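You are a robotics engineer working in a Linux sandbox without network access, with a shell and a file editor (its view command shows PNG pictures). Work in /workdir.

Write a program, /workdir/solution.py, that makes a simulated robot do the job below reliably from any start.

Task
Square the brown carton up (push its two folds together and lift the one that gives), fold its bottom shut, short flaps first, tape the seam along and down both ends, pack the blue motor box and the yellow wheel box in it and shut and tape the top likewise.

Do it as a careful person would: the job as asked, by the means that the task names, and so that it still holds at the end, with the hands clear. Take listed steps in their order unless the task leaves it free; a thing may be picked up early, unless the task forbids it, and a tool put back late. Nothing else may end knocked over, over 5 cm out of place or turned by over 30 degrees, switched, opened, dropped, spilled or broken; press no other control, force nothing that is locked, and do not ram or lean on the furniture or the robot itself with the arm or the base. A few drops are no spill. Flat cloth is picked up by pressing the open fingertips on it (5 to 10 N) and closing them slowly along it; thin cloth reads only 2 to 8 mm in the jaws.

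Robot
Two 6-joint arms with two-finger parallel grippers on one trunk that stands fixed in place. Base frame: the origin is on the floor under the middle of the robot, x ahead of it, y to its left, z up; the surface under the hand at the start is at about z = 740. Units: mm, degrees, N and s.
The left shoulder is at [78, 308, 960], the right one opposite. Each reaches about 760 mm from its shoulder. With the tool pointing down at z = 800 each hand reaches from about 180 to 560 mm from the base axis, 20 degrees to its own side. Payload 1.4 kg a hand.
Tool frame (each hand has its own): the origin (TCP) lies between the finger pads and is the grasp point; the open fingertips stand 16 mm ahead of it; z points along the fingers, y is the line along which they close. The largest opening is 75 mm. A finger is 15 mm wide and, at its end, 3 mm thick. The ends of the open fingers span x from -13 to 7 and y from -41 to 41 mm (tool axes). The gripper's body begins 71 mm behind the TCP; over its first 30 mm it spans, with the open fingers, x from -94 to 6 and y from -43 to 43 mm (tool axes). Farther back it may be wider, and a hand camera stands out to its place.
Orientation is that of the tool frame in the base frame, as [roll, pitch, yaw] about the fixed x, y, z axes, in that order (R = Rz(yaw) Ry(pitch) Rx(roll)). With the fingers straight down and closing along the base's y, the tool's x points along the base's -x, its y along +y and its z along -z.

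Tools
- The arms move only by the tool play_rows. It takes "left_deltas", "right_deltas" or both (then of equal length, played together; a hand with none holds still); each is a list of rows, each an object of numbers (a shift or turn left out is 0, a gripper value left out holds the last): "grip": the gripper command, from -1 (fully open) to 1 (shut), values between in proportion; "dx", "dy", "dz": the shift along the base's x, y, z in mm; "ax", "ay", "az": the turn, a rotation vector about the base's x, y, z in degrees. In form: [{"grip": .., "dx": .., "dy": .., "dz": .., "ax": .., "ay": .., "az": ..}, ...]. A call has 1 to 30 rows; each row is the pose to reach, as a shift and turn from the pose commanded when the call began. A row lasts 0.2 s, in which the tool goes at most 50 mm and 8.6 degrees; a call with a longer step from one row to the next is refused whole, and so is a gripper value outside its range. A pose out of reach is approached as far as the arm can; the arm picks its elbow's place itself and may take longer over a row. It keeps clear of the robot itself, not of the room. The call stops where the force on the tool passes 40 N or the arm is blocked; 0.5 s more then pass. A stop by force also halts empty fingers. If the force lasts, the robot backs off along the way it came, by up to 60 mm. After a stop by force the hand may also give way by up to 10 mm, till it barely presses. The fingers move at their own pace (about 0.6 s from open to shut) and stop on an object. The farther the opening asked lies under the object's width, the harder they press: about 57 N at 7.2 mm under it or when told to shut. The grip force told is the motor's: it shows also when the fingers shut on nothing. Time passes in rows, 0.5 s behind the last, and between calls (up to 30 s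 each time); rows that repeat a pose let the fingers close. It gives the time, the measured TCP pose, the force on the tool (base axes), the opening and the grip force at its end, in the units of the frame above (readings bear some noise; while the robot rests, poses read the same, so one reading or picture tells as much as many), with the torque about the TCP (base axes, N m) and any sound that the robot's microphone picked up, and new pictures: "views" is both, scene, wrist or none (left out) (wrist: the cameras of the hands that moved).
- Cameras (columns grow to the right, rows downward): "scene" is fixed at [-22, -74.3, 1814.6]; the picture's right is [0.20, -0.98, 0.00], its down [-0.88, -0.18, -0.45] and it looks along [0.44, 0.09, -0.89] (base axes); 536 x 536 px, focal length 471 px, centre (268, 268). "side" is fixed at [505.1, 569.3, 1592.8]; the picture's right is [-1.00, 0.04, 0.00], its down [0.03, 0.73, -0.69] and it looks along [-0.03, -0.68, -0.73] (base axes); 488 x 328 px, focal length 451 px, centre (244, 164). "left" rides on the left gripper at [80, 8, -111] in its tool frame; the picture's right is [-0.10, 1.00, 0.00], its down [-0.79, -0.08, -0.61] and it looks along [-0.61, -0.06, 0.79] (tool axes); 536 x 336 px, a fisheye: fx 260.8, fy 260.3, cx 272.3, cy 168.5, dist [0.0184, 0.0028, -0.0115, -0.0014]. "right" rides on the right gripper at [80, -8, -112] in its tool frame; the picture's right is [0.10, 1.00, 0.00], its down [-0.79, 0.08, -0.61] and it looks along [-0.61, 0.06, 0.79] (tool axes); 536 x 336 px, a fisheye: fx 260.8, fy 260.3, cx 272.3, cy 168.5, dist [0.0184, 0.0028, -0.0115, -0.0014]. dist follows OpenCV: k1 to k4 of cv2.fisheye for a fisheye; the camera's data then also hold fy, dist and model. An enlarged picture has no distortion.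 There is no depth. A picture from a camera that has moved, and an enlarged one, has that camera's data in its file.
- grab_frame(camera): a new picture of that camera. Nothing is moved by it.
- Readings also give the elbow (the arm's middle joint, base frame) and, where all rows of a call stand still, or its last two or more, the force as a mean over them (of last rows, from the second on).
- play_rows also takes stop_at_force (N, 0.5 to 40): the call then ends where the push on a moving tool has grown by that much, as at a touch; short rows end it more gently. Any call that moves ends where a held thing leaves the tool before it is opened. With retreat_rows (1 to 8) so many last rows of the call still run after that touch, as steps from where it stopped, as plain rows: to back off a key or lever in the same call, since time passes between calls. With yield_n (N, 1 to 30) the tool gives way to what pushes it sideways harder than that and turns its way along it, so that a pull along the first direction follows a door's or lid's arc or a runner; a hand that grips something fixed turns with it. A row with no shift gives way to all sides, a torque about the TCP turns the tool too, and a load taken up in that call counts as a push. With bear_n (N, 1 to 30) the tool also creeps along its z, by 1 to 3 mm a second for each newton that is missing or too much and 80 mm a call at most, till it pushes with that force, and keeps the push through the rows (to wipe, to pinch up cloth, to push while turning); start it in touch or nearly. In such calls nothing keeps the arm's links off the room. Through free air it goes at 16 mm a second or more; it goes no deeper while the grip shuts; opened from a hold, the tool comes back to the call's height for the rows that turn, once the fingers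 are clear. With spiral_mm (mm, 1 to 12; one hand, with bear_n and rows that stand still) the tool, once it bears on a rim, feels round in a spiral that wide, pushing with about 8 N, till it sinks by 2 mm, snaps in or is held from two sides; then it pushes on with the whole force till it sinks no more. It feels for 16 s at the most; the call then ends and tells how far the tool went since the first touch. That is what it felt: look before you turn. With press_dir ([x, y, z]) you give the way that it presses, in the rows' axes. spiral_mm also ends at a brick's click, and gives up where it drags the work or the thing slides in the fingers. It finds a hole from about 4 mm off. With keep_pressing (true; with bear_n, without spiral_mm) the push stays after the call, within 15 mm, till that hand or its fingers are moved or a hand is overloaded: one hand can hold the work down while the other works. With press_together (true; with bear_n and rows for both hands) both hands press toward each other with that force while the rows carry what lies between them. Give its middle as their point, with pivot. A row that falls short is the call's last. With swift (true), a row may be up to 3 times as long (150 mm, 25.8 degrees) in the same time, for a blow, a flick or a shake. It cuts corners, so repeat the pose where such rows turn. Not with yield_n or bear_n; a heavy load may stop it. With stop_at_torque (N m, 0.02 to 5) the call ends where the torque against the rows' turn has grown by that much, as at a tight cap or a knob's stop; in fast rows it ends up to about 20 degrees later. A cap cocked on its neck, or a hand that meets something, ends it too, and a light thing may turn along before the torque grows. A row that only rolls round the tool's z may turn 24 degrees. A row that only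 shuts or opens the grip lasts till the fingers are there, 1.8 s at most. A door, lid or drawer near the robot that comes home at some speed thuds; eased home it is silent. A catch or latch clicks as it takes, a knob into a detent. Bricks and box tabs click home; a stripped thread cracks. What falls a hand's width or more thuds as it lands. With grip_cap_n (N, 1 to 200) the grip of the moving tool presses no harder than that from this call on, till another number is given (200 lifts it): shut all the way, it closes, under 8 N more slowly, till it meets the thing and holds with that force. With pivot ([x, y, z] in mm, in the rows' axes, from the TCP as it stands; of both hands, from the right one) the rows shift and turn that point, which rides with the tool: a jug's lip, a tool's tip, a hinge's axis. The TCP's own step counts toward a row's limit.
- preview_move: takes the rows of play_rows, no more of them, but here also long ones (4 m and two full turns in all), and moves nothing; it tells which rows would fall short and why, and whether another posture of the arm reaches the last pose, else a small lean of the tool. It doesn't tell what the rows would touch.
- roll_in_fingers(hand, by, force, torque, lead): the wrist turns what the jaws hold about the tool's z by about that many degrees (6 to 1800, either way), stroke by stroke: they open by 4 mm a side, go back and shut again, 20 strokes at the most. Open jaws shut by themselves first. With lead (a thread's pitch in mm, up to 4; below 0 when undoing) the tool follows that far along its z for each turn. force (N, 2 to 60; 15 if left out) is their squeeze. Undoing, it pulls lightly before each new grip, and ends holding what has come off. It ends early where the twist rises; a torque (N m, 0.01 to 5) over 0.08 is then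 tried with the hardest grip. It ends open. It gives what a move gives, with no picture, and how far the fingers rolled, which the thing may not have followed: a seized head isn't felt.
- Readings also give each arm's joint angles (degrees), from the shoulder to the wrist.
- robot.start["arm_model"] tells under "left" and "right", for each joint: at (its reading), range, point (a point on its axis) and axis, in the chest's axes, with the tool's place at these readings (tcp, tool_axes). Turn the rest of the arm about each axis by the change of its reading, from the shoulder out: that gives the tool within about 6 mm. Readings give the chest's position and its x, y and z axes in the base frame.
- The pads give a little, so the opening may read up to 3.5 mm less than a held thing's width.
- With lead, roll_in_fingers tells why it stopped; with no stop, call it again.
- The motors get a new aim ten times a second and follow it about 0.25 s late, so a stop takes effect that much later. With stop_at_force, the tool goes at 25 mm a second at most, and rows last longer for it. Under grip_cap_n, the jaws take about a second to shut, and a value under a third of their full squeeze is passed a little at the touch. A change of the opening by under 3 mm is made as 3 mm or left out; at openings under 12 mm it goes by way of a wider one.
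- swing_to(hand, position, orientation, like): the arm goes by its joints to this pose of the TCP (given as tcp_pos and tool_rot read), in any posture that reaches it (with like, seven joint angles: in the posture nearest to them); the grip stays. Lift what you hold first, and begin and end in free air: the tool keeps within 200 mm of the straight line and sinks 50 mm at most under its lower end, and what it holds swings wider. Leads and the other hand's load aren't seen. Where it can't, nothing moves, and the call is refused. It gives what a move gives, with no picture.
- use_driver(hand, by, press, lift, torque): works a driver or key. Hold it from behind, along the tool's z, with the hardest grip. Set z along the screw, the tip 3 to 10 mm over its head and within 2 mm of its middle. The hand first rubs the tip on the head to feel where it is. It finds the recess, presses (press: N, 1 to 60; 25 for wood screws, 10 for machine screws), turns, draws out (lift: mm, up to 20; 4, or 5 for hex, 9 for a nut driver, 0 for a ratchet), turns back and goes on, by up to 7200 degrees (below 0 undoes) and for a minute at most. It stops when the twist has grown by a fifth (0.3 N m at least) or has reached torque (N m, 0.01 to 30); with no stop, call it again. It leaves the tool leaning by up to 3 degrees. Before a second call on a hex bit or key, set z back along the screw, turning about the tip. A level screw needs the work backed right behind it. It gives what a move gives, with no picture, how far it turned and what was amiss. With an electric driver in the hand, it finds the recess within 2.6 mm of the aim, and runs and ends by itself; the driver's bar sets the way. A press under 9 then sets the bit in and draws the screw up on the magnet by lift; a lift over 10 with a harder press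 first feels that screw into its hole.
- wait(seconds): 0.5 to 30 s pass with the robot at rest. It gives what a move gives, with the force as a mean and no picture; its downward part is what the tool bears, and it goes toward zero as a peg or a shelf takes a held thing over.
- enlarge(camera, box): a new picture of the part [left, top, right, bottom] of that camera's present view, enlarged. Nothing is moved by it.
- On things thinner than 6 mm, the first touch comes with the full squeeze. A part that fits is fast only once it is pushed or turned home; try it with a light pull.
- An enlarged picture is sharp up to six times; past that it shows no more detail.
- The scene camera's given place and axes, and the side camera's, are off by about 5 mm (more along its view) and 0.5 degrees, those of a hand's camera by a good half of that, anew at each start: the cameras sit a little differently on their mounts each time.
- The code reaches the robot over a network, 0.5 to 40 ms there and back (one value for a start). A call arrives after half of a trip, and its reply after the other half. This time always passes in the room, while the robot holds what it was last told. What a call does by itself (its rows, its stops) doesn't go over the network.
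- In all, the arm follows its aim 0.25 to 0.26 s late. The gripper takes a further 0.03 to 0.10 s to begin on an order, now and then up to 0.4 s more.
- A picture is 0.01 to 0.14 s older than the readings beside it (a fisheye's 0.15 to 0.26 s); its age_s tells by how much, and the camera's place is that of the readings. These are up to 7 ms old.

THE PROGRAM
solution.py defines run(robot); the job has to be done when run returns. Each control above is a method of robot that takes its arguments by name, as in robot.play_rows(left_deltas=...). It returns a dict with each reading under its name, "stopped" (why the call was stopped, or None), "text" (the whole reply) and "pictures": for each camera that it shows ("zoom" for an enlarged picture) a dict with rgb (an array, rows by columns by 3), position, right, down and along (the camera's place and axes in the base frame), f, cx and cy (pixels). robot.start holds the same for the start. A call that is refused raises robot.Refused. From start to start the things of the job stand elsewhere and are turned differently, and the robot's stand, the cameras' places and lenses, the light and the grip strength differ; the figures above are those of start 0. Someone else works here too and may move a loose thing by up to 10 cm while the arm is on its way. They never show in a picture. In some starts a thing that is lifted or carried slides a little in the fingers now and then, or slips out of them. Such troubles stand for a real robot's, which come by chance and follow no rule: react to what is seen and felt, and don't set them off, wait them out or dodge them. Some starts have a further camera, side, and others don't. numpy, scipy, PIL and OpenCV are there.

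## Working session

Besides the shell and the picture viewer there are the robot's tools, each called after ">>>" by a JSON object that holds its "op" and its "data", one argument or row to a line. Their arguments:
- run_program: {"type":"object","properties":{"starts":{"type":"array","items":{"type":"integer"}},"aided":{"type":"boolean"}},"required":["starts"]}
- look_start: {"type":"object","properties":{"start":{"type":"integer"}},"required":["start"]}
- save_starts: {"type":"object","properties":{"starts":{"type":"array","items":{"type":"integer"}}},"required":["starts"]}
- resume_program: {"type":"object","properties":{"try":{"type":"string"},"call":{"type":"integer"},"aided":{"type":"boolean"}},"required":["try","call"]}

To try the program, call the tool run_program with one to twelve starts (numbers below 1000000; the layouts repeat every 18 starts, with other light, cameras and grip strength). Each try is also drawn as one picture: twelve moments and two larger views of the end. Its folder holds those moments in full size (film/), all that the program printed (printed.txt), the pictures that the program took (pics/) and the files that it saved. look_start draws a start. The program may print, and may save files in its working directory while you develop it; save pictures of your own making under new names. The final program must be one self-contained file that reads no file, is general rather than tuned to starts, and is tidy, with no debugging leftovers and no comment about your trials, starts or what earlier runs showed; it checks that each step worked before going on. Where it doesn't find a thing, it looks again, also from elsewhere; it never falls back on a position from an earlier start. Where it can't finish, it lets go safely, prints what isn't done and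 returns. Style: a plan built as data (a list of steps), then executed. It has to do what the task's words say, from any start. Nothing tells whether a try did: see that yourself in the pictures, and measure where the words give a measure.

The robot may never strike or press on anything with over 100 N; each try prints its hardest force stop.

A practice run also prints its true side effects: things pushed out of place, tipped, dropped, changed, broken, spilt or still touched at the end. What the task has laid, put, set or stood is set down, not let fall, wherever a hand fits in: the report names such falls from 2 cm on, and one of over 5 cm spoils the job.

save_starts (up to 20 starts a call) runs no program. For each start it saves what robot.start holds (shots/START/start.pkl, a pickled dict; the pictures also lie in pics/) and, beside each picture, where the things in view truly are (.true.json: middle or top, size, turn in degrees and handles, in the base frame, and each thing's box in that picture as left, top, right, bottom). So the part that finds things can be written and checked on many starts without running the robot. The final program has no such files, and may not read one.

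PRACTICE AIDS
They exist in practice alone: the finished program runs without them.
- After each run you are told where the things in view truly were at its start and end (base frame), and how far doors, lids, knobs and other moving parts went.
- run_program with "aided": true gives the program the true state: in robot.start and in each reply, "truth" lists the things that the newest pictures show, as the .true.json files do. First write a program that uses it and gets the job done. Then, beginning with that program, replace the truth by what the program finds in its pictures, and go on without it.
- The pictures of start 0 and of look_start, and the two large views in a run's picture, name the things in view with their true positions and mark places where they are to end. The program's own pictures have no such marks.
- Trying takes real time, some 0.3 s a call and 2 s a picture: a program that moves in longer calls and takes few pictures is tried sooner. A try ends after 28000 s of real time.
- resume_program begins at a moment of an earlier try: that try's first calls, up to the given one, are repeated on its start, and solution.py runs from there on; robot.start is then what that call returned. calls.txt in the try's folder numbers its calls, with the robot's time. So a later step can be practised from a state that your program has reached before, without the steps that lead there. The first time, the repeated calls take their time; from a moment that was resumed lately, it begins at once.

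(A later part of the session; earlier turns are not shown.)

```bash
cd /workdir; cat src/60_strokes.py
```

```text
# ------------------------------------------------------------------------------------------ strokes
# Each function plans one manipulation for the things as they stand, and moves nothing.

def leaning(hand, at, z):
    """A tool orientation with the camera turned towards the arm's mount, or down."""
    return axes(z, unit((MOUNT[hand] - at) * FLAT) - 0.8 * UP)


def outward(hand, at):
    return unit((at - MOUNT[hand]) * FLAT)


def square_yaw(at):
    """The yaw at which the two ends of the carton are equally well within reach."""
    return bearing(outward('left', at) + outward('right', at)) + 88


def squarely(at, end):
    return Carton(at, square_yaw(at), end)


def total(strokes):
    return sum(stroke.cost for stroke in strokes.values())


def tightest(strokes):
    return min(stroke.margin for stroke in strokes.values())


def between(start, goal, least=2):
    """The poses of a thing on its way over the table."""
    count = max(least, 2 + int(max(abs(goal.yaw - start.yaw) / 15, size(goal.centre - start.centre) / 60)))
    return [start._replace(centre=start.centre * (1 - u) + goal.centre * u, yaw=start.yaw * (1 - u) + goal.yaw * u)
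            for u in np.linspace(0, 1, count)]


def skirting(room, bench, flat, goal):
    """The poses of the flat carton on a way that bends round what stands on the table."""
    poses = between(flat, goal, 3 if same_place(flat, goal, 50, 12) else 5)

    def bent(shift):
        return [pose._replace(centre=pose.centre + shift * sin(phase))
                for pose, phase in zip(poses, np.linspace(0, 180, len(poses)))]

    def cost(shift):
        return 0.02 * dot(shift, shift) + sum(shortfall(distance(outline(pose.bulk()), room).min(), 28)
                                              + 0.3 * over(70, bench.margin(pose.at(-HALF_WIDE))) for pose in bent(shift))

    return bent(min(lattice(0 * UP, 90, 15), key=cost))


def grasp_stroke(room, box, grip):
    """The open jaws come down over a box, and rise with it. Played backwards it sets the box down."""
    tcp, R = grip.pose(box)
    return aim(grip.hand, [Station(tcp - R[:, 2] * back + UP * rise, R, width=WIDEST, solids=box.bulk())
                           for back, rise in ((45, 40), (30, 8), (0, 0), (0, 15), (0, 75))], room, 0 * UP)


def tug_stroke(room, box, grip):
    """The jaws take a far box by its near end, however crooked, turn its length towards the arm and draw it
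    nearer. Gives the stroke and the box as it then lies."""
    out = outward(grip.hand, box.centre)
    goal = box._replace(centre=box.centre - 45 * out, yaw=box.yaw - np.clip(wrap(box.yaw - bearing(out), 180), -30, 30))
    stations = []
    for pose, back, rise, width in ((box, 45, 40, WIDEST), (box, 30, 8, WIDEST), (box, 0, 0, WIDEST), (box, 0, 3, 0),
                                    (goal, 0, 3, 0), (goal, 30, 8, WIDEST), (goal, 45, 50, WIDEST)):
        tcp, R = grip.pose(pose)
        stations.append(Station(tcp - R[:, 2] * back + UP * rise, R, width=width, solids=pose.bulk() if width else ()))
    return aim(grip.hand, stations, room, 0 * UP), goal


def nudge_stroke(room, box, hand):
    """Shut finger tips push a far box at one end of its near side, which turns its length towards the arm.
    Gives the stroke and the box as it then lies."""
    skew = wrap(box.yaw - bearing(box.centre - MOUNT[hand]), 180)
    box = box._replace(yaw=bearing(box.centre - MOUNT[hand]) + skew)
    way, pivot = np.sign(skew), box.centre - 40 * box.along
    poses = [box._replace(centre=pivot + 40 * heading(yaw), yaw=yaw) for yaw in box.yaw - way * np.linspace(0, 24, 4)]
    stations = []
    for pose, gap, rise in ((box, 40, 50), (box, 15, 0), *((pose, 0, 0) for pose in poses), (poses[-1], 25, 40)):
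        at = pose.at(box.lengths[0] / 2 - 9, -way * (box.lengths[1] / 2 + 4 + gap), 24 + rise)
        R = leaning(hand, at, mix(-UP, outward(hand, at), 45))
        stations.append(Station(at, R, way * pose.across * (gap == 0), 0, pose.bulk()))
    return aim(hand, stations, room, lean=(30, 30, 110)), poses[-1]


def fetch_strokes(room, box):
    """For a box that cannot be lifted where it lies: a tug, or else a nudge. Also gives the box as it then lies."""
    grips = [Grip(hand, flip, pitch, -24 * np.sign(pitch), twist, roll) for hand in SIDE for flip in (0, 180)
             for pitch in (-63, -54, -45, -30, 30, 45, 54, 63) for twist in (-28, -14, 0, 14, 28) for roll in (-20, 0, 20)]
    tugs = [(grip.cost, grip.hand, *tug_stroke(room, box, grip)) for grip in grips]
    options = [tug for tug in tugs if tug[2].margin > 4] or [(0, hand, *nudge_stroke(room, box, hand)) for hand in SIDE]
    _, hand, stroke, goal = min(options, key=lambda option: option[0] + option[2].cost)
    return {hand: stroke}, goal


def pack_stroke(room, carton, box, grip, first):
    """Sets a box down beside the carton's middle line; the first one is then pushed to the wall."""
    opening = box.lengths[1] + 10
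    moves = [(12 if first else -14, rise, opening) for rise in (205, 150, 100, 50, 10, -2)]
    if first:
        moves += [(12, 36, opening), (-26, 36, 0), (-26, 10, 0), (28, 10, 0), (15, 40, 0)]
    moves += [(0 if first else -14, rise, moves[-1][2]) for rise in (100, 185)]
    strokes = []
    for flip in (0, 180):
        tcp, R = grip.pose(box._replace(centre=carton.centre + 14 * carton.along, yaw=carton.yaw + flip))
        strokes.append(aim(grip.hand, [
            Station(tcp + carton.across * side + UP * (2 * CARD + rise), R, width=width, solids=carton.shaft(),
                    loose=np.interp(rise, (50, 205), (0, 1))) for side, rise, width in moves],
            room, 0 * UP, lean=(28, 28, 0), drift=0, rounds=4))
    return min(strokes, key=lambda stroke: stroke.cost)


def press_stroke(room, hand, poses, spot, rounds):
    """Shut finger tips press on a spot of the flat carton and take it along through its poses."""
    points = [pose.at(*spot, pose.thickness(spot[0])) for pose in poses]
    moves = [(points[0] + 50 * UP, 0 * UP), (points[0] + 12 * UP, 0 * UP), (points[0], -6 * UP)] \
        + [(point, 3 * unit(point - last) - 6 * UP) for last, point in zip(points, points[1:])] \
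        + [(points[-1] + 50 * UP, 0 * UP)]
    return aim(hand, [Station(at, leaning(hand, at, -UP), push) for at, push in moves], room, vec(2, 0, 16),
               lean=(14, 14, 110), rounds=rounds)


def slide_strokes(room, bench, flat, goal):
    """Two hands, well apart, shift and turn the flat carton; where only one reaches it, that one shifts it."""
    spots = [(along, across) for along in (-115, -50, 20, 85) for across in (-100, -35, 35, 100)]

    def options(poses):
        return {hand: [(press_stroke(room, hand, poses, spot, 3), vec(*spot)) for spot in spots
                       if all(radius(hand, pose.at(*spot)) < 600 and bench.margin(pose.at(*spot)) > 15 for pose in poses)]
                for hand in SIDE}

    poses = skirting(room, bench, flat, goal)
    found = options(poses)
    pairs = sorted(((left.cost + right.cost + 0.01 * over(220, size(a - b)), k, j)
                    for k, (left, a) in enumerate(found['left']) for j, (right, b) in enumerate(found['right'])
                    if size(a - b) > 140))
    for _, k, j in pairs[:6]:
        strokes = {hand: press_stroke(room, hand, poses, found[hand][i][1], 8) for hand, i in zip(SIDE, (k, j))}
        if tightest(strokes) > 2 and apart(strokes) > 15:
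            return strokes
    poses = skirting(room, bench, flat, flat._replace(centre=goal.centre))
    singles = [(stroke.cost + 0.002 * dot(spot, spot), hand, spot) for hand, found in options(poses).items()
               for stroke, spot in found]
    if not singles:
        raise Trouble('the flat carton is out of reach')
    _, hand, spot = min(singles, key=lambda single: single[0])
    return {hand: press_stroke(room, hand, poses, spot, 8)}


def anvil_stroke(room, flat, force=22):
    """The shut left fingers stand on the table and stop the left fold."""
    R = axes(mix(-UP, -flat.along, 35), -flat.across)
    moves = [(25, 60, 0, 0), (16, 22, 0, 0), (14, 4, 0, 0), (14, 3, 0, 10), (14, 3, 0.4 * force, 12),
             *3 * [(14, 3, 0.75 * force, 13)], (14, 3, 2, 8), (35, 12, 0, 0), (100, 70, 0, 0)]
    return aim('left', [Station(flat.at(HALF_LONG + gap, 0, rise), R, -push * flat.along - down * UP)
                        for gap, rise, push, down in moves], room, vec(2, 0, 14), lean=(0, 45, 20), drift=0, rounds=6)


PAD_EDGE = vec(2, -WIDEST / 2, 16)
# Angle of the short walls, how far the finger is inside the arc of the fold, force along the arc.
RAISING = [(32, 0, 4), (48, 0, 3), (64, 3, 2.5), (78, 8, 2), (90, 15, 2), (102, 22, 2), (113, 28, 1.5), (124, 30, 1.5),
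           (134, 30, 2)]


def raise_stroke(room, sleeve, force=22):
    """The edge of the right hand's outer pad pushes the right fold, lifts it and carries it over. If the fold
    is off the table already, the stroke takes it up where it is."""
    R = axes(mix(-UP, sleeve.along, 22), -sleeve.across)
    fold = sleeve.corner(-1, 1)
    moves = [(35, 60, 0, 0), (30, 20, 0, 0), (27, 5, 0, 0), (25, -8, 0, 0)]
    if sleeve.angle < 5:
        fold = fold * FLAT + TABLE * UP
        moves = [(25, 60, 0, 0), (14, 20, 0, 0), (14, 3, 0, 0), (14, 0, 0, 5), (14, 11, 0, 0), (0, 16, force / 2, 0),
                 (0, 23, force, 0), (-1, 42, force, force / 14), (-8, 76, force, force / 6)]
    stations = [Station(fold - gap * sleeve.along + rise * UP, R, push * sleeve.along - down * UP, WIDEST)
                for gap, rise, push, down in moves]
    stations += [Station(sleeve._replace(angle=angle).corner(-1, 1) - inside * UP, R, push * sleeve.along, WIDEST)
                 for angle, inside, push in RAISING if angle >= sleeve.angle]
    stations += [Station(sleeve._replace(angle=angle).corner(-1, 1) + rise * UP - gap * sleeve.along, R, width=WIDEST)
                 for angle, gap, rise in ((110, 5, -20), (92, 15, 0), (90, 30, 40))]
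    return aim('right', stations, room, PAD_EDGE, lean=(0, 30, 12), drift=1, rounds=6)


def push_stroke(room, hand, poses, wall, offset):
    """Shut finger tips push the standing carton through its poses. The wall is given by the angle from the
    carton's long axis to the way of the push, and the offset counts to the right of the wall's middle."""
    def station(pose, gap=0, rise=0):
        inward, half = heading(pose.yaw + wall), HALF_WIDE if wall % 180 else HALF_LONG
        at = pose.centre + offset * np.cross(inward, UP) - (half + CARD + 3 + gap) * inward \
            + UP * (TABLE + pose.push_height + rise)
        return Station(at, leaning(hand, at, inward + 0.7 * outward(hand, at) - UP), 0.5 * inward, 0, pose.solids())

    moves = [(poses[0], 45, 30), (poses[0], 20), *((pose,) for pose in poses), (poses[-1], 20), (poses[-1], 45, 30)]
    return aim(hand, [station(*move) for move in moves], room, lean=(50, 50, 110))


def couple_strokes(room, carton, goal):
    """Two hands push on opposite walls, off their middles, and so turn the carton."""
    way, poses = np.sign(goal.yaw - carton.yaw), between(carton, goal)
    return min(({hand: push_stroke(room, hand, poses, wall + 90 * side, way * offset) for hand, side in SIDE.items()}
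                for wall, offset in ((90, 60), (90 - 90 * way, 92)) if (wall + 90) % 360 in carton.faces), key=total)


def shoved(carton, goal):
    """The wall on which a push brings the carton nearest to a goal, and the carton after that push."""
    gain, wall = max((dot(goal.centre - carton.centre, heading(carton.yaw + wall)), wall) for wall in carton.faces)
    return wall, carton._replace(centre=carton.centre + gain * heading(carton.yaw + wall))


def shove_strokes(room, carton, goal):
    """One hand pushes on the middle of a wall, which shifts the carton towards its goal."""
    wall, goal = shoved(carton, goal)
    return min(({hand: push_stroke(room, hand, between(carton, goal), wall, 0)} for hand in SIDE), key=total)


def pinch_stroke(room, hand, way, force, askew, share):
    first, last, side = way[0], way[-1], SIDE[hand]
    moves = [(first, 40, 45, 0), (first, 0, 18, 0), (first, 0, 0, 0), *((pinch, 0, 0, force) for pinch in way),
             (last, 0, 0, 0), (last, 0, 20, 0), (last, 30, 50, 0)]

    def station(pinch, rise, gap, push):
        out = side * heading(pinch.yaw)
        return Station(pinch.at + (rise - side * askew) * UP + (HALF_LONG + CARD + 2 + gap) * out,
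                       axes(-out, heading(pinch.yaw + 90)), -push * out, spin=-side * share * pinch.spin)

    return aim(hand, [station(*move) for move in moves], room, lean=(12, 12, 120), drift=vec(1, 1, not last.spin),
               rounds=14)


def pinch_strokes(room, way, force, askew=0):
    """Shut finger tips press on the carton's end walls like an axle, take it along a way and let go. They grip
    only while they stand nearly square to the walls. Each spins as much of the way's spin as its wrist allows.
    With the left one lower and the right one higher by askew, they also press a lying carton towards square."""
    def best(hand):
        strokes = []
        for share in (1, 0.75, 0.45, 0) if way[-1].spin else (1,):
            stroke = pinch_stroke(room, hand, way, force, askew, share)
            strokes.append(stroke._replace(cost=stroke.cost + 100 * (1 - share)))
            if stroke.margin > 4:
                break
        return min(strokes, key=lambda stroke: stroke.cost)

    return {hand: best(hand) for hand in SIDE}


def carry_strokes(room, carton, goal):
    """Held between two finger tips, the carton slides to its goal."""
    return pinch_strokes(room, [carton.pinch, goal.pinch], 5)


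def swing_strokes(room, start, end, height, spins, force, askew=0):
    """Lifted off its middle, the carton tips over its far edge and swings round. The wrists keep pace with it,
    since the finger tips would else brake it and creep along its walls."""
    way = [pinch._replace(at=pinch.at + lift * (height - pinch.at[2]) * UP, spin=spin) for pinch, lift, spin
           in zip((start, start, start, end, end), (0, 1 / 3, 1, 1, 0), (0, *spins, spins[-1]))]
    return pinch_strokes(room, way, force, askew)


def stand_strokes(room, sleeve, goal):
    """The lying carton swings round so that its bottom end is up."""
    start = sleeve.pinch._replace(at=sleeve.pinch.at - 39 * sleeve.across)
    return swing_strokes(room, start, Pinch(goal.at(0, -8, 175), goal.yaw), 962, (22, 80, 95), 4, 2)


def flip_strokes(room, carton, goal):
    """The carton swings round so that its open top is up: from standing on that, or from lying on a side."""
    if isinstance(carton, Tumbled):
        start, end = Pinch(carton.at(0, 4, 79), carton.yaw), Pinch(goal.at(0, -10, 90), goal.yaw)
        return swing_strokes(room, start, end, 925, (18, 75, 92), 4.5)
    start, end = Pinch(carton.at(0, -15, 97), carton.yaw), Pinch(goal.at(0, 12, 93), goal.yaw)
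    return swing_strokes(room, start, end, 930, (15, 100, 175), 4.5)


def probe_stroke(room, carton, hand):
    """Shut finger tips come down over the middle of the carton, to feel whether it is open."""
    spots = [carton.at(40 * SIDE[hand], 0, height) for height in (245, 200, 165)]
    return aim(hand, [Station(at, leaning(hand, at, -UP)) for at in spots], room, lean=(30, 30, 110), drift=0, rounds=5)


def flap_strokes(room, carton, goal):
    """Each hand grips an upright short flap. Together they square the carton and carry it to its goal."""
    way = [pose._replace(skew=-0.15 * carton.skew) for pose in between(carton, goal)]
    moves = [(carton, 85, 50), (carton, 30, 50), (carton, 0, 50), (carton, 5, 0), *((pose, 5, 0) for pose in way[1:]),
             (way[-1], 0, 0), (way[-1], 30, 50), (way[-1], 85, 50)]

    def station(side, pose, rise, width):
        hinge, inward = pose.hinge('short', side)
        return Station(hinge - CARD / 2 * inward + (FLAP - 12 + rise) * UP - 15 * pose.sideways,
                       axes(mix(-UP, pose.sideways, 35), -pose.sideways), width=width,
                       solids=[pose.flap('long', end, pose.long) for end in (1, -1)])

    return {hand: aim(hand, [station(side, *move) for move in moves], room, 0 * UP, lean=(0, 35, 0), drift=0, rounds=4)
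            for hand, side in SIDE.items()}


# Angle of the flap, distance from the hinge, gap, force, tilt of the tool.
SHORT_FOLD = [(0, 125, 25, 0, 25), (0, 68, 14, 0, 25), (0, 68, 0, 0, 25), (15, 68, 0, 2.5, 25), (30, 68, 0, 2.5, 25),
              (45, 66, 0, 2.5, 25), (60, 62, 0, 2.5, 25), (75, 58, 0, 3, 25), (90, 52, 0, 3, 25),
              (107, 48, 0, 4, 20), (125, 48, 0, 5, 10), (140, 48, 0, 6, 5), (152, 48, 0, 6, 0)]
SHORT_LEAVE = [(107, 48, 0, 0, 20), (70, 55, 0, 0, 25), (25, 115, 0, 0, 25)]


def short_strokes(room, carton):
    """The edge of one pad folds each short flap in, and on past level so that it stays there.
    At the top the boxes lie under the left one, which therefore stops sooner."""
    strokes = {}
    for hand, side in SIDE.items():
        hinge, inward = carton.hinge('short', side)
        stations = []
        for k, (angle, reach, gap, force, tilt) in enumerate(SHORT_FOLD + SHORT_LEAVE):
            if carton.end == 'top' and hand == 'left' and angle > 115:
                angle, force, tilt = 115, 5, 15
            normal = mix(UP, inward, angle + 90)
            at = hinge + reach * mix(UP, inward, angle) - (CARD + gap) * normal - 18 * carton.sideways
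            pitch = np.interp(at[2] - carton.rim, (0, 70), (0, 15))
            R = axes(mix(mix(-UP, inward, tilt), carton.sideways, pitch), -carton.sideways)
            shape = carton._replace(short=angle if k < len(SHORT_FOLD) else max(angle, 85))
            stations.append(Station(at, R, force * normal, 40, shape.solids()))
        strokes[hand] = aim(hand, stations, room, vec(0, 20 * side, 16), lean=(14, 25, 25))
    return strokes


LONG_FOLD = [(0, 70, 55, 0), (0, 64, 20, 0), (0, 64, 0, 0), (8, 65, 0, 4), (20, 67, 0, 4.5), (33, 68, 0, 4.5),
             (46, 66, 0, 4.5), (60, 63, 0, 4.5), (75, 60, 0, 4.5), (91, 55, 0, 6), (91, 55, 0, 15)]
LONG_LEAVE = [(60, 60, 0, 0), (35, 80, 0, 0), (10, 100, 30, 0)]


def long_stroke(room, carton, hand, shift=0):
    """Shut finger tips fold a long flap in, and keep to their own side of the seam."""
    between = block(carton.centre + UP * (carton.rim + 330), carton.yaw, 500, 10, 500)
    hinge, inward = carton.hinge('long', SIDE[hand])
    stations = []
    for k, (angle, reach, gap, force) in enumerate(LONG_FOLD + LONG_LEAVE):
        normal = mix(UP, inward, angle + 90)
        at = hinge + reach * mix(UP, inward, angle) - (CARD + 3 + gap) * normal + shift * carton.along
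        shape = carton._replace(short=90, long=angle if k < len(LONG_FOLD) else max(angle, 53))
        stations.append(Station(at, leaning(hand, at, inward + 0.5 * outward(hand, at) - UP), force * normal, 0,
                                shape.solids() + [between]))
    return aim(hand, stations, room, lean=(35, 35, 110))


def hold_stroke(room, carton):
    """One left finger keeps its short flap down near the hinge, while the other one braces the carton
    against the push of the right hand."""
    hinge, inward = carton.hinge('short', 1)
    at = hinge + 26 * inward + (HALF_WIDE + CARD) * carton.across + UP * CARD
    moves = [(110, 70, 18, 0, 0), (35, 20, 18, 0, 0), (18, 0, 15, 0, 0), (-2, 0, 15, 8, 0)] \
        + [(-2, 0, min(gap, 15), 8, force * cos(angle)) for angle, _, gap, force in LONG_FOLD[1:]]
    return aim('left', [Station(at + UP * rise - inward * back + carton.across * gap, axes(mix(-UP, inward, 45), -UP),
                                -down * UP - brace * carton.across, 50) for rise, back, gap, down, brace in moves],
               room, vec(7, 25, 16), lean=(0, 15, 0), drift=0, rounds=4)


def steady_strokes(room, carton, hold, tape):
    """The left hand holds the long flaps down for taping: first with a finger on each flap, then,
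    once the tape holds the far half, with shut fingers beside the seam and clear of the right arm's stroke."""
    def stations(moves, across, swing, pitch, width):
        R = axes(mix(-UP, -mix(carton.along, carton.across, swing), pitch), -UP)
        return [Station(carton.lid + s * carton.along + across * carton.across + rise * UP, R, -force * UP, width)
                for s, rise, force in moves]

    point = vec(7, 0, 16)
    passing = [solid for q in tape.q[[-10, -7, -5, -2]] for solid in arm_solids('right', q, GUN_WIDTH, hold.load)]
    return (aim('left', stations([(30, 90, 0), (30, 40, 2), (30, 0, 5), (30, 0, 18), (30, 0, 3), (35, 25, 0)],
                                 0, 0, 55, WIDEST), room, point, lean=(0, 8, 0), drift=0, rounds=4),
            aim('left', stations([(30, 25, 0), (10, 0, 2), (10, 0, 18), (10, 0, 0), (20, 60, 0)],
                                 68, 45, 65, 0), room + passing, point, lean=(22, 14, 25), drift=0, rounds=5))


# The roller's way: place along the seam, height over the lid, direction of the surface (0 far wall,
# 90 lid, 180 near wall), force, attitude of the gun, pull, distance of the roller's axle.
TAPE_FAR = [(-160, -30, 0, 0, 358, 0, 12), (-144, -60, 0, 0, 360, 0, 12), (-124, -60, 0, 0, 360, 0, 12),
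            (-124, -60, 0, 6.5, 361, 0, 12), (-124, -8, 0, 6.5, 359, 1, 12)] \
    + [(-116, -8, k, 6.5, 358 - k / 11, 1, 20) for k in range(15, 91, 15)] \
    + [(-70, 0, 90, 7, 346, 1, 12), (-25, 0, 90, 7, 343, 1, 12)]
TAPE_NEAR = [(40, 0, 90, 7, 328, 1, 12), (105, 0, 90, 7, 312, 1, 12), (116, 0, 90, 4, 309, 1, 12),
             (138, 0, 90, 4, 306, 1, 12), (124, -16, 180, 0, 305, 1, 12), (124, -16, 180, 5, 304, 1, 12),
             (124, -62, 180, 5, 303, 1, 12)]
TAPE_CUT = [(124, -62, 180, 5, 322, 0, 12), (124, -62, 180, 5, 336, 0, 12), (124, -62, 180, 0, 330, 0, 12),
            (135, -62, 180, 0, 320, 0, 12), (158, -55, 180, 0, 322, 0, 12), (165, 20, 180, 0, 324, 0, 12)]


def tape_stroke(room, carton, hold):
    """The gun rolls the tape up the far wall, along the seam and down the near wall, and tilts to cut."""
    along, axle = carton.along, -carton.across
    stations = []
    for s, z, surface, force, attitude, pull, radius in TAPE_FAR + TAPE_NEAR + TAPE_CUT:
        normal, head = mix(-along, UP, surface), mix(-UP, along, attitude)
        R = np.column_stack([head, np.cross(axle, head), axle]) @ hold.tool
        stations.append(Station(carton.lid + s * along + z * UP + radius * normal, R,
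                                pull * mix(UP, along, surface) - force * normal, GUN_WIDTH))
    return aim('right', stations, room, hold.in_hand(ROLLER), load=hold.load, weight=hold.weight)


def gun_stroke(room, gun, hold, held=False):
    """The right hand comes down on the gun's handle, or rises from it with the gun."""
    R = turn(UP * gun.yaw) @ hold.tool
    return aim('right', [Station(gun.place(hold.grip) + UP * rise, R, width=45) for rise in (70, 12, 0)], room, 0 * UP,
               weight=hold.weight if held else None)


def drag_stroke(room, gun, goal):
    """The right hand takes the lying gun by the low boss of its roll, with both finger tips at one height,
    and drags it to another place."""
    path = between(gun, goal)
    moves = [(gun, 70, 50), (gun, 18, 50), (gun, -1.5, 50)] + [(pose, 1, BOSS_WIDTH) for pose in path] + [(goal, 70, 50)]
    midway = path[len(path) // 2]
    facing = bearing(MOUNT['right'] - midway.place(HUB)) - midway.yaw

    def stroke(swing, pitch):
        return aim('right', [Station(pose.place(HUB) * FLAT + UP * (BOSS + rise),
                                     axes(-UP, heading(facing + swing + pose.yaw)) @ turn(vec(0, pitch, 0)), width=width)
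                             for pose, rise, width in moves], room, vec(1.5 - 0.35 * pitch, 0, 16))

    options = [(stroke(swing, pitch), 0.0003 * swing ** 2 + 0.03 * pitch ** 2)
               for swing in range(-108, 109, 27) for pitch in (0, -8, 8, -15, 15)]
    return min(options, key=lambda option: option[0].cost + option[1])[0]
```

```bash
cd /workdir; cat dev/dryall.sh; cat dev/mk2.sh; cat dev/head.py; cat dev/dry2.py | head -150
```

```text
#!/bin/bash
cd /workdir; bash dev/mk2.sh 17
python3 dev/dry2.py "${1:-[0,1,2,3,4,5,6,7,8]}" > /tmp/d1.txt 2>&1 &
python3 dev/dry2.py "${2:-[9,10,11,12,13,14,15,16,17]}" > /tmp/d2.txt 2>&1; wait
cat /tmp/d1.txt /tmp/d2.txt | sed 's/ motor box//; s/ wheel box//; s/  */ /g' | tr '\n' ';' | sed 's/=== /\n/g' | cut -c1-900
#!/bin/bash
# mk2.sh EXP [RUN CALL]: solution.py = src/*.py + dev/head.py + dev/EXP.py
cd /workdir
python3 - <<Q > /tmp/cams.py
import pickle,json,glob,os
state=None; call=int('0$3'); cams={}
if '$2':
    d=glob.glob('runs/$2*')[0]; i=int(d.split('start')[1])
    state=[e for e in json.load(open(d+'/state.json')) if e[0]==call][-1][1]
    for c in ('scene','side'):
        for f in sorted(glob.glob(d+f'/pics/*{c}.json'))[:1]+glob.glob(f'shots/{i}/pics/*{c}.json')[:1]:
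            cams.setdefault(c,json.load(open(f)))
print('CAMS={')
for c,p in cams.items():
    print(repr(c),':dict(',','.join(f"{k}=np.array({p[k]})" for k in ('position','right','down','along')),f",f={p['f']},cx={p['cx']},cy={p['cy']},hw={(int(2*p['cy']),int(2*p['cx']))}),")
print('}')
print('BASE=',call); print('STATE=',state)
Q
cat src/*.py /tmp/cams.py dev/head.py > solution.py
if [ -f dev/$1.py ]; then cat dev/$1.py >> solution.py; else echo "def run(robot): Dev(robot).steps($1)" >> solution.py; fi


# ===== dev =====
import json,traceback,time as _t,builtins
from PIL import Image
np.set_printoptions(precision=0,suppress=True,linewidth=170)
def print(*a,**k):
    with open('log.txt','a') as f: builtins.print(*a,**k,file=f)
def shout(*a): print(*a); builtins.print(*a)
def enc(x):
    if isinstance(x,tuple) and hasattr(x,'_fields'): return {'NT':type(x).__name__,'v':[enc(v) for v in x]}
    if isinstance(x,np.ndarray): return {'A':x.tolist()}
    if isinstance(x,dict): return {'D':[[k,enc(v)] for k,v in x.items()]}
    if isinstance(x,tuple): return {'T':[enc(v) for v in x]}
    if isinstance(x,list): return [enc(v) for v in x]
    if isinstance(x,np.generic): return x.item()
    if x is None or isinstance(x,(int,float,str,bool)): return x
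    return None
def dec(x):
    if isinstance(x,list): return [dec(v) for v in x]
    if not isinstance(x,dict): return x
    if 'NT' in x: return globals()[x['NT']](*dec(x['v']))
    if 'A' in x: return np.array(x['A'])
    if 'D' in x: return {k:dec(v) for k,v in x['D']}
    return tuple(dec(x['T']))
def jl(name,x):
    with open(name,'a') as f: f.write(json.dumps(x)+'\n')
class Count:
    def __init__(s,r): s.r=r; s.n=BASE; s.start=r.start; s.Refused=getattr(r,'Refused',Exception); s.T={}; s.all={}; s.tr(r.start)
    def tr(s,r):
        if r.get('pictures') and r.get('truth') is not None:
            T={t['name']:t for t in r['truth']}; s.T.update(T); s.all.update(T); jl('truth.jsonl',[s.n,list(r['pictures']),r['truth']])
    def __getattr__(s,k):
        f=getattr(s.r,k)
        def g(**kw):
            if k=='play_rows': s.T={}
            s.n+=1; r=f(**kw); s.tr(r); return r
        return g
def true_carton(T,prior):
    P=lambda n:vec(*T['brown carton'+n]['centre'])
    ang=[T[k]['now'] for k in('brown carton left wall','brown carton right wall') if k in T] or [180-T[k]['now'] for k in ('brown carton back wall',) if k in T]
    if not ang: return None
    ang=ang[0]; ins=T.get('brown carton inside')
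    y=(T.get('brown carton') or ins or {'yaw':prior.yaw})['yaw']; yaw=prior.yaw+wrap(y-prior.yaw,180); a=heading(yaw)
    if isinstance(prior,Sleeve):
        for n,off in (('',0),(' left wall',-120+85*cos(ang)),(' back wall',170*cos(ang)),(' right wall',120+85*cos(ang))):
            if 'brown carton'+n in T: return Sleeve(P(n)*FLAT+a*off,yaw,ang)
    pairs=[(P(u)+P(v))/2 for u,v in(('',' back wall'),(' left wall',' right wall')) if 'brown carton'+u in T and 'brown carton'+v in T]
    if not pairs and not ins: return None
    c=pairs[0]*FLAT if pairs else vec(*ins['top'][:2],0)
    f=lambda ns:np.mean([T[k]['now'] for k in (f'brown carton {n} {prior.end} flap' for n in ns) if k in T] or [-1])
    return Carton(c,yaw,prior.end,f(('left','right')),f(('front','back')))
def true_thing(T,th):
    if isinstance(th,(Sleeve,Carton)): return true_carton(T,th)
    t=T.get({'red':'red tape gun','blue':'blue motor box','yellow':'yellow wheel box'}[th.paint])
    return t and th._replace(centre=vec(*t['centre'][:2],0),yaw=th.yaw+wrap(t['yaw']-th.yaw,360 if th.paint=='red' else 180))
def angles(T):
    g=lambda *ns:'/'.join('%d'%T[k]['now'] if k in T else '-' for k in('brown carton '+n for n in ns))
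    return f"w {g('left wall','right wall')} B {g('left bottom flap','right bottom flap','front bottom flap','back bottom flap')} T {g('left top flap','right top flap','front top flap','back top flap')} t{T.get('brown carton',{}).get('tilt','')}"
HELP=True
class Eyes(Eyes):
    def shoot(s,name):
        r=super().shoot(name); jl('shots.jsonl',[s.hands.robot.n,name,enc(r[2])]); return r
class Dev(Job):
    def __init__(s,robot):
        s.r=Count(robot); super().__init__(s.r); s.k=0; s.S=[]; s.loud=True; s.pairs=[]; s.gauge=(0.,0*UP)
        if STATE:
            d=dec(STATE); s.hands.told=d.pop('told'); OFFSETS.update(d.pop('OFFSETS')); s.eyes.__dict__.update(d.pop('eyes_')); s.__dict__.update(d)
    def keep(s,step):
        d={k:v for k,v in s.__dict__.items() if k not in('r','hands','eyes','k','S','loud','pictures','troubles')}; d['told']=s.hands.told; d['step']=step
        d['eyes_']=dict(askew=s.eyes.askew,seats=s.eyes.seats); d['OFFSETS']=OFFSETS
        s.S.append((s.r.n,enc(d))); json.dump(s.S,open('state.json','w'))
    def log(s,*a):
        if a[0]!='margins' or s.loud or min(m for m,c in a[1].values())<3: print('  ',*a)
    def said(s,tag,m,quiet=False):
        th=m.thing; tr=true_thing(s.r.all if tag.startswith('seek') else s.r.T,th)
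        o=f'  [{s.r.n}] {tag} {th.centre[:2]} {th.yaw:.0f} {[v if isinstance(v,str) else round(v) for v in th[2:]] if th.paint=="card" else ""} seen {m.seen:.2f} share {m.share:.2f}'
        if tr:
            if tag.startswith('seek') and m.good and len(s.pairs)<4:
                s.pairs.append((tr.centre,th.centre))
                if len(s.pairs)==4:
                    A,B=np.array(s.pairs).transpose(1,0,2); a,b=A-A.mean(0),B-B.mean(0); w=float(atan2(np.cross(a,b)[:,2].sum(),(a*b).sum()))
                    s.gauge=(w,B.mean(0)-turn(UP*w)@A.mean(0)); print('   gauge %.1f'%w,(B-A).mean(0),'res',(B-A@turn(-UP*w)-s.gauge[1])[:,:2].tolist().__repr__()[:0],np.round(B-A@turn(-UP*w)-s.gauge[1])[:,:2].ravel())
            tr=tr._replace(centre=turn(UP*s.gauge[0])@tr.centre+s.gauge[1],yaw=tr.yaw+s.gauge[0])
            e=th.centre-tr.centre; o+=f' ERR {e[:2]} {th.yaw-tr.yaw:.1f}'+(' '+angles(s.r.T) if th.paint=='card' and not quiet else '')
            if size(e)>8 or abs(th.yaw-tr.yaw)>4: o+=' <<<'
        jl('said.jsonl',[s.r.n,tag,enc(m),enc(tr)])
        if not quiet or '<<<' in o or not m.good: print(o)
    def helped(s,what,call,prior,tol=15):
        got=call(); tr=true_thing(s.r.T,got)
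        if tr is not None:
            tr=tr._replace(centre=turn(UP*s.gauge[0])@tr.centre+s.gauge[1],yaw=tr.yaw+s.gauge[0])
            if size(got.centre-tr.centre)>tol or abs(got.yaw-tr.yaw)>(7 if got.paint=='card' else 16): print('VISIONFAIL',s.r.n,what)
        return got
    def inspect(s,*o):
        s.carton=s.helped('inspect',lambda:Job.inspect(s,*o),s.carton); return s.carton
    def spot(s,name,thing,hand): return s.helped('spot '+name,lambda:Job.spot(s,name,thing,hand),thing)
    def st(s,tag,hs=SIDE):
        o=f'  [{s.r.n}] {tag}'
        for h in hs:
            o+=f" |{h[0]} p{s.hands.place(h,0*UP)} e{s.hands.lag(h)} F{np.array(s.hands.read[h+'_contact_force'])} w{s.hands.width(h):.0f}"
        print(o,{w:s.hands.heard.count(w) for w in('thud','rip','snap','crack','click') if w in s.hands.heard} or '')
    def peek(s,sz=500,force=False):
        if not (s.loud or force) or s.carton is None: return
        at=s.carton.centre+UP*840; c=CAMS.get('scene') or s.r.start['pictures'].get('scene')
        d=at-c['position']; z=d@c['along']; px=np.array([c['cx']+c['f']*(d@c['right'])/z,c['cy']+c['f']*(d@c['down'])/z])
        H,W=c.get('hw') or c['rgb'].shape[:2]; hs=min(sz/2*c['f']/z,H/2-1); px=np.clip(px,[hs,hs],[W-hs,H-hs])
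        p=s.r.enlarge(camera='scene',box=[int(px[0]-hs),int(px[1]-hs),int(px[0]+hs),int(px[1]+hs)])['pictures']['zoom']
        s.k+=1; Image.fromarray(p['rgb']).save(f'x{s.k:02d}.png')
        c=true_carton(s.r.T,s.carton)
        print(f'     x{s.k}',*(() if c is None else (c.centre[:2],round(c.yaw),angles(s.r.T))))
    def troubled(s,e):
        print(''.join(traceback.format_tb(e.__traceback__)[-4:]).replace('File "solution.py", ','').replace('~','').replace('^','')[-600:]); print('TROUBLE in',s.now,':',str(e)[:150]); s.st('now'); s.peek(force=True)
    def steps(s,last,loud=()):
        for k in range(getattr(s,'step',0),last):
            title,f,*a=PLAN[k]; s.keep(k); s.now=k; s.loud=k in loud; print(f'[{s.r.n}] {k} {title} t={s.hands.read.get("t",0):.0f}')
            try:
                if not s.perform(title,lambda s,*a:getattr(s,f.__name__)(*a),*a): shout('GAVE UP in',k); return
            except Exception as e:
                print(traceback.format_exc()[-900:]); shout('CRASH in',k,title,':',repr(e)); s.st('now'); s.peek(force=True); return
        s.keep(last); shout(f'[{s.r.n}] end t={s.hands.read.get("t",0):.0f}')
import sys,pickle,os,time
exec(open('/workdir/dev/dv2.py').read())
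src=open('/workdir/solution.py').read(); os.chdir('/tmp'); exec(src); import builtins; print=builtins.print
class Mock:
    def __init__(s,i):
        s.start=pickle.load(open(f'/workdir/shots/{i}/start.pkl','rb')); s.st={k:v for k,v in s.start.items() if k!='pictures'}
    def play_rows(s,**kw):
        n=0
        for h in SIDE:
            if h+'_deltas' in kw:
                r=kw[h+'_deltas'][-1]; n=len(kw[h+'_deltas'])
                s.st[h+'_tcp_pos']=np.array(s.st[h+'_tcp_pos'])+[r[k] for k in('dx','dy','dz')]
                s.st[h+'_tool_rot']=Rotation.from_matrix(turn([r[k] for k in('ax','ay','az')])@Rotation.from_euler('xyz',s.st[h+'_tool_rot'],degrees=True).as_matrix()).as_euler('xyz',degrees=True)
                if 'grip' in r: s.st[h+'_width']={25:50,200:23}.get(kw.get('grip_cap_n'),37.5*(1-r['grip']))
        s.st['t']+=0.2*n+0.5
        return {**s.st,'stopped':None,'text':''}
    def wait(s,seconds): s.st['t']+=seconds; return {**s.st,'stopped':None,'text':''}
class Dry(Dev):
    def find_table(s):
        s.L=layout(I); s.bench=s.L[0]; s.hands.follow({h:REST[h] for h in SIDE},35)
    def calibrate(s): s.pictures=[None]
    def look(s,*n): return [None]*len(n)
    def find(s,name,th,p): return {'carton':s.L[1],'tape gun':s.L[2],**s.L[3]}[name]
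    def spot(s,name,th,h): return th
    def inspect(s,*o): s.withdraw(); return s.carton
    def break_open(s,st,h): Job.break_open(s,st,h); return st['right']
    def peek(s,*a,**k): pass
    def st(s,*a,**k): pass
    def said(s,*a,**k): pass
    def log(s,*a):
        if VERB or a[0] in('route','W','hop','pack','fetch','shove_strokes','carry_strokes','flap_strokes','couple_strokes','beside margin','packer') or a[0]=='margins' and min(m for m,c in a[1].values())<3: print('   ',k,*a)
Eyes.look=lambda s,*n:[None]*len(n)
find_board=lambda p:(layout(I)[0].board,1); find_bench=lambda p,b:layout(I)[0]
locate=lambda p,th,**k:Match(th,1,1,1); views_of=lambda *a,**k:[]; flap_angles=lambda *a:np.zeros((2,2))+90; tape_contrast=lambda *a:np.ones(2)
print0=print
_lag=Hands.lag; Hands.lag=lambda s,h:vec(-11*cos(DRY.carton.yaw),-11*sin(DRY.carton.yaw),4.5) if sys._getframe(1).f_code.co_name=='break_open' else vec(0,0,4.5)
VERB=len(sys.argv)>2
for I in eval(sys.argv[1] if len(sys.argv)>1 else '[9]'):
    print('=== start',I); t=time.time(); DRY=Dry(Mock(I))
    for k,(title,f,*a) in enumerate(PLAN):
        if VERB: print(k,title,round(DRY.hands.read['t']))
        try: getattr(DRY,f.__name__)(*a)
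        except Trouble as e: print('  TROUBLE',k,title,e,traceback.format_exc().split('\n')[-8:-2:2] if VERB else ''); break
    print('dry %.0f s, robot %.0f s'%(time.time()-t,DRY.hands.read['t']))
```

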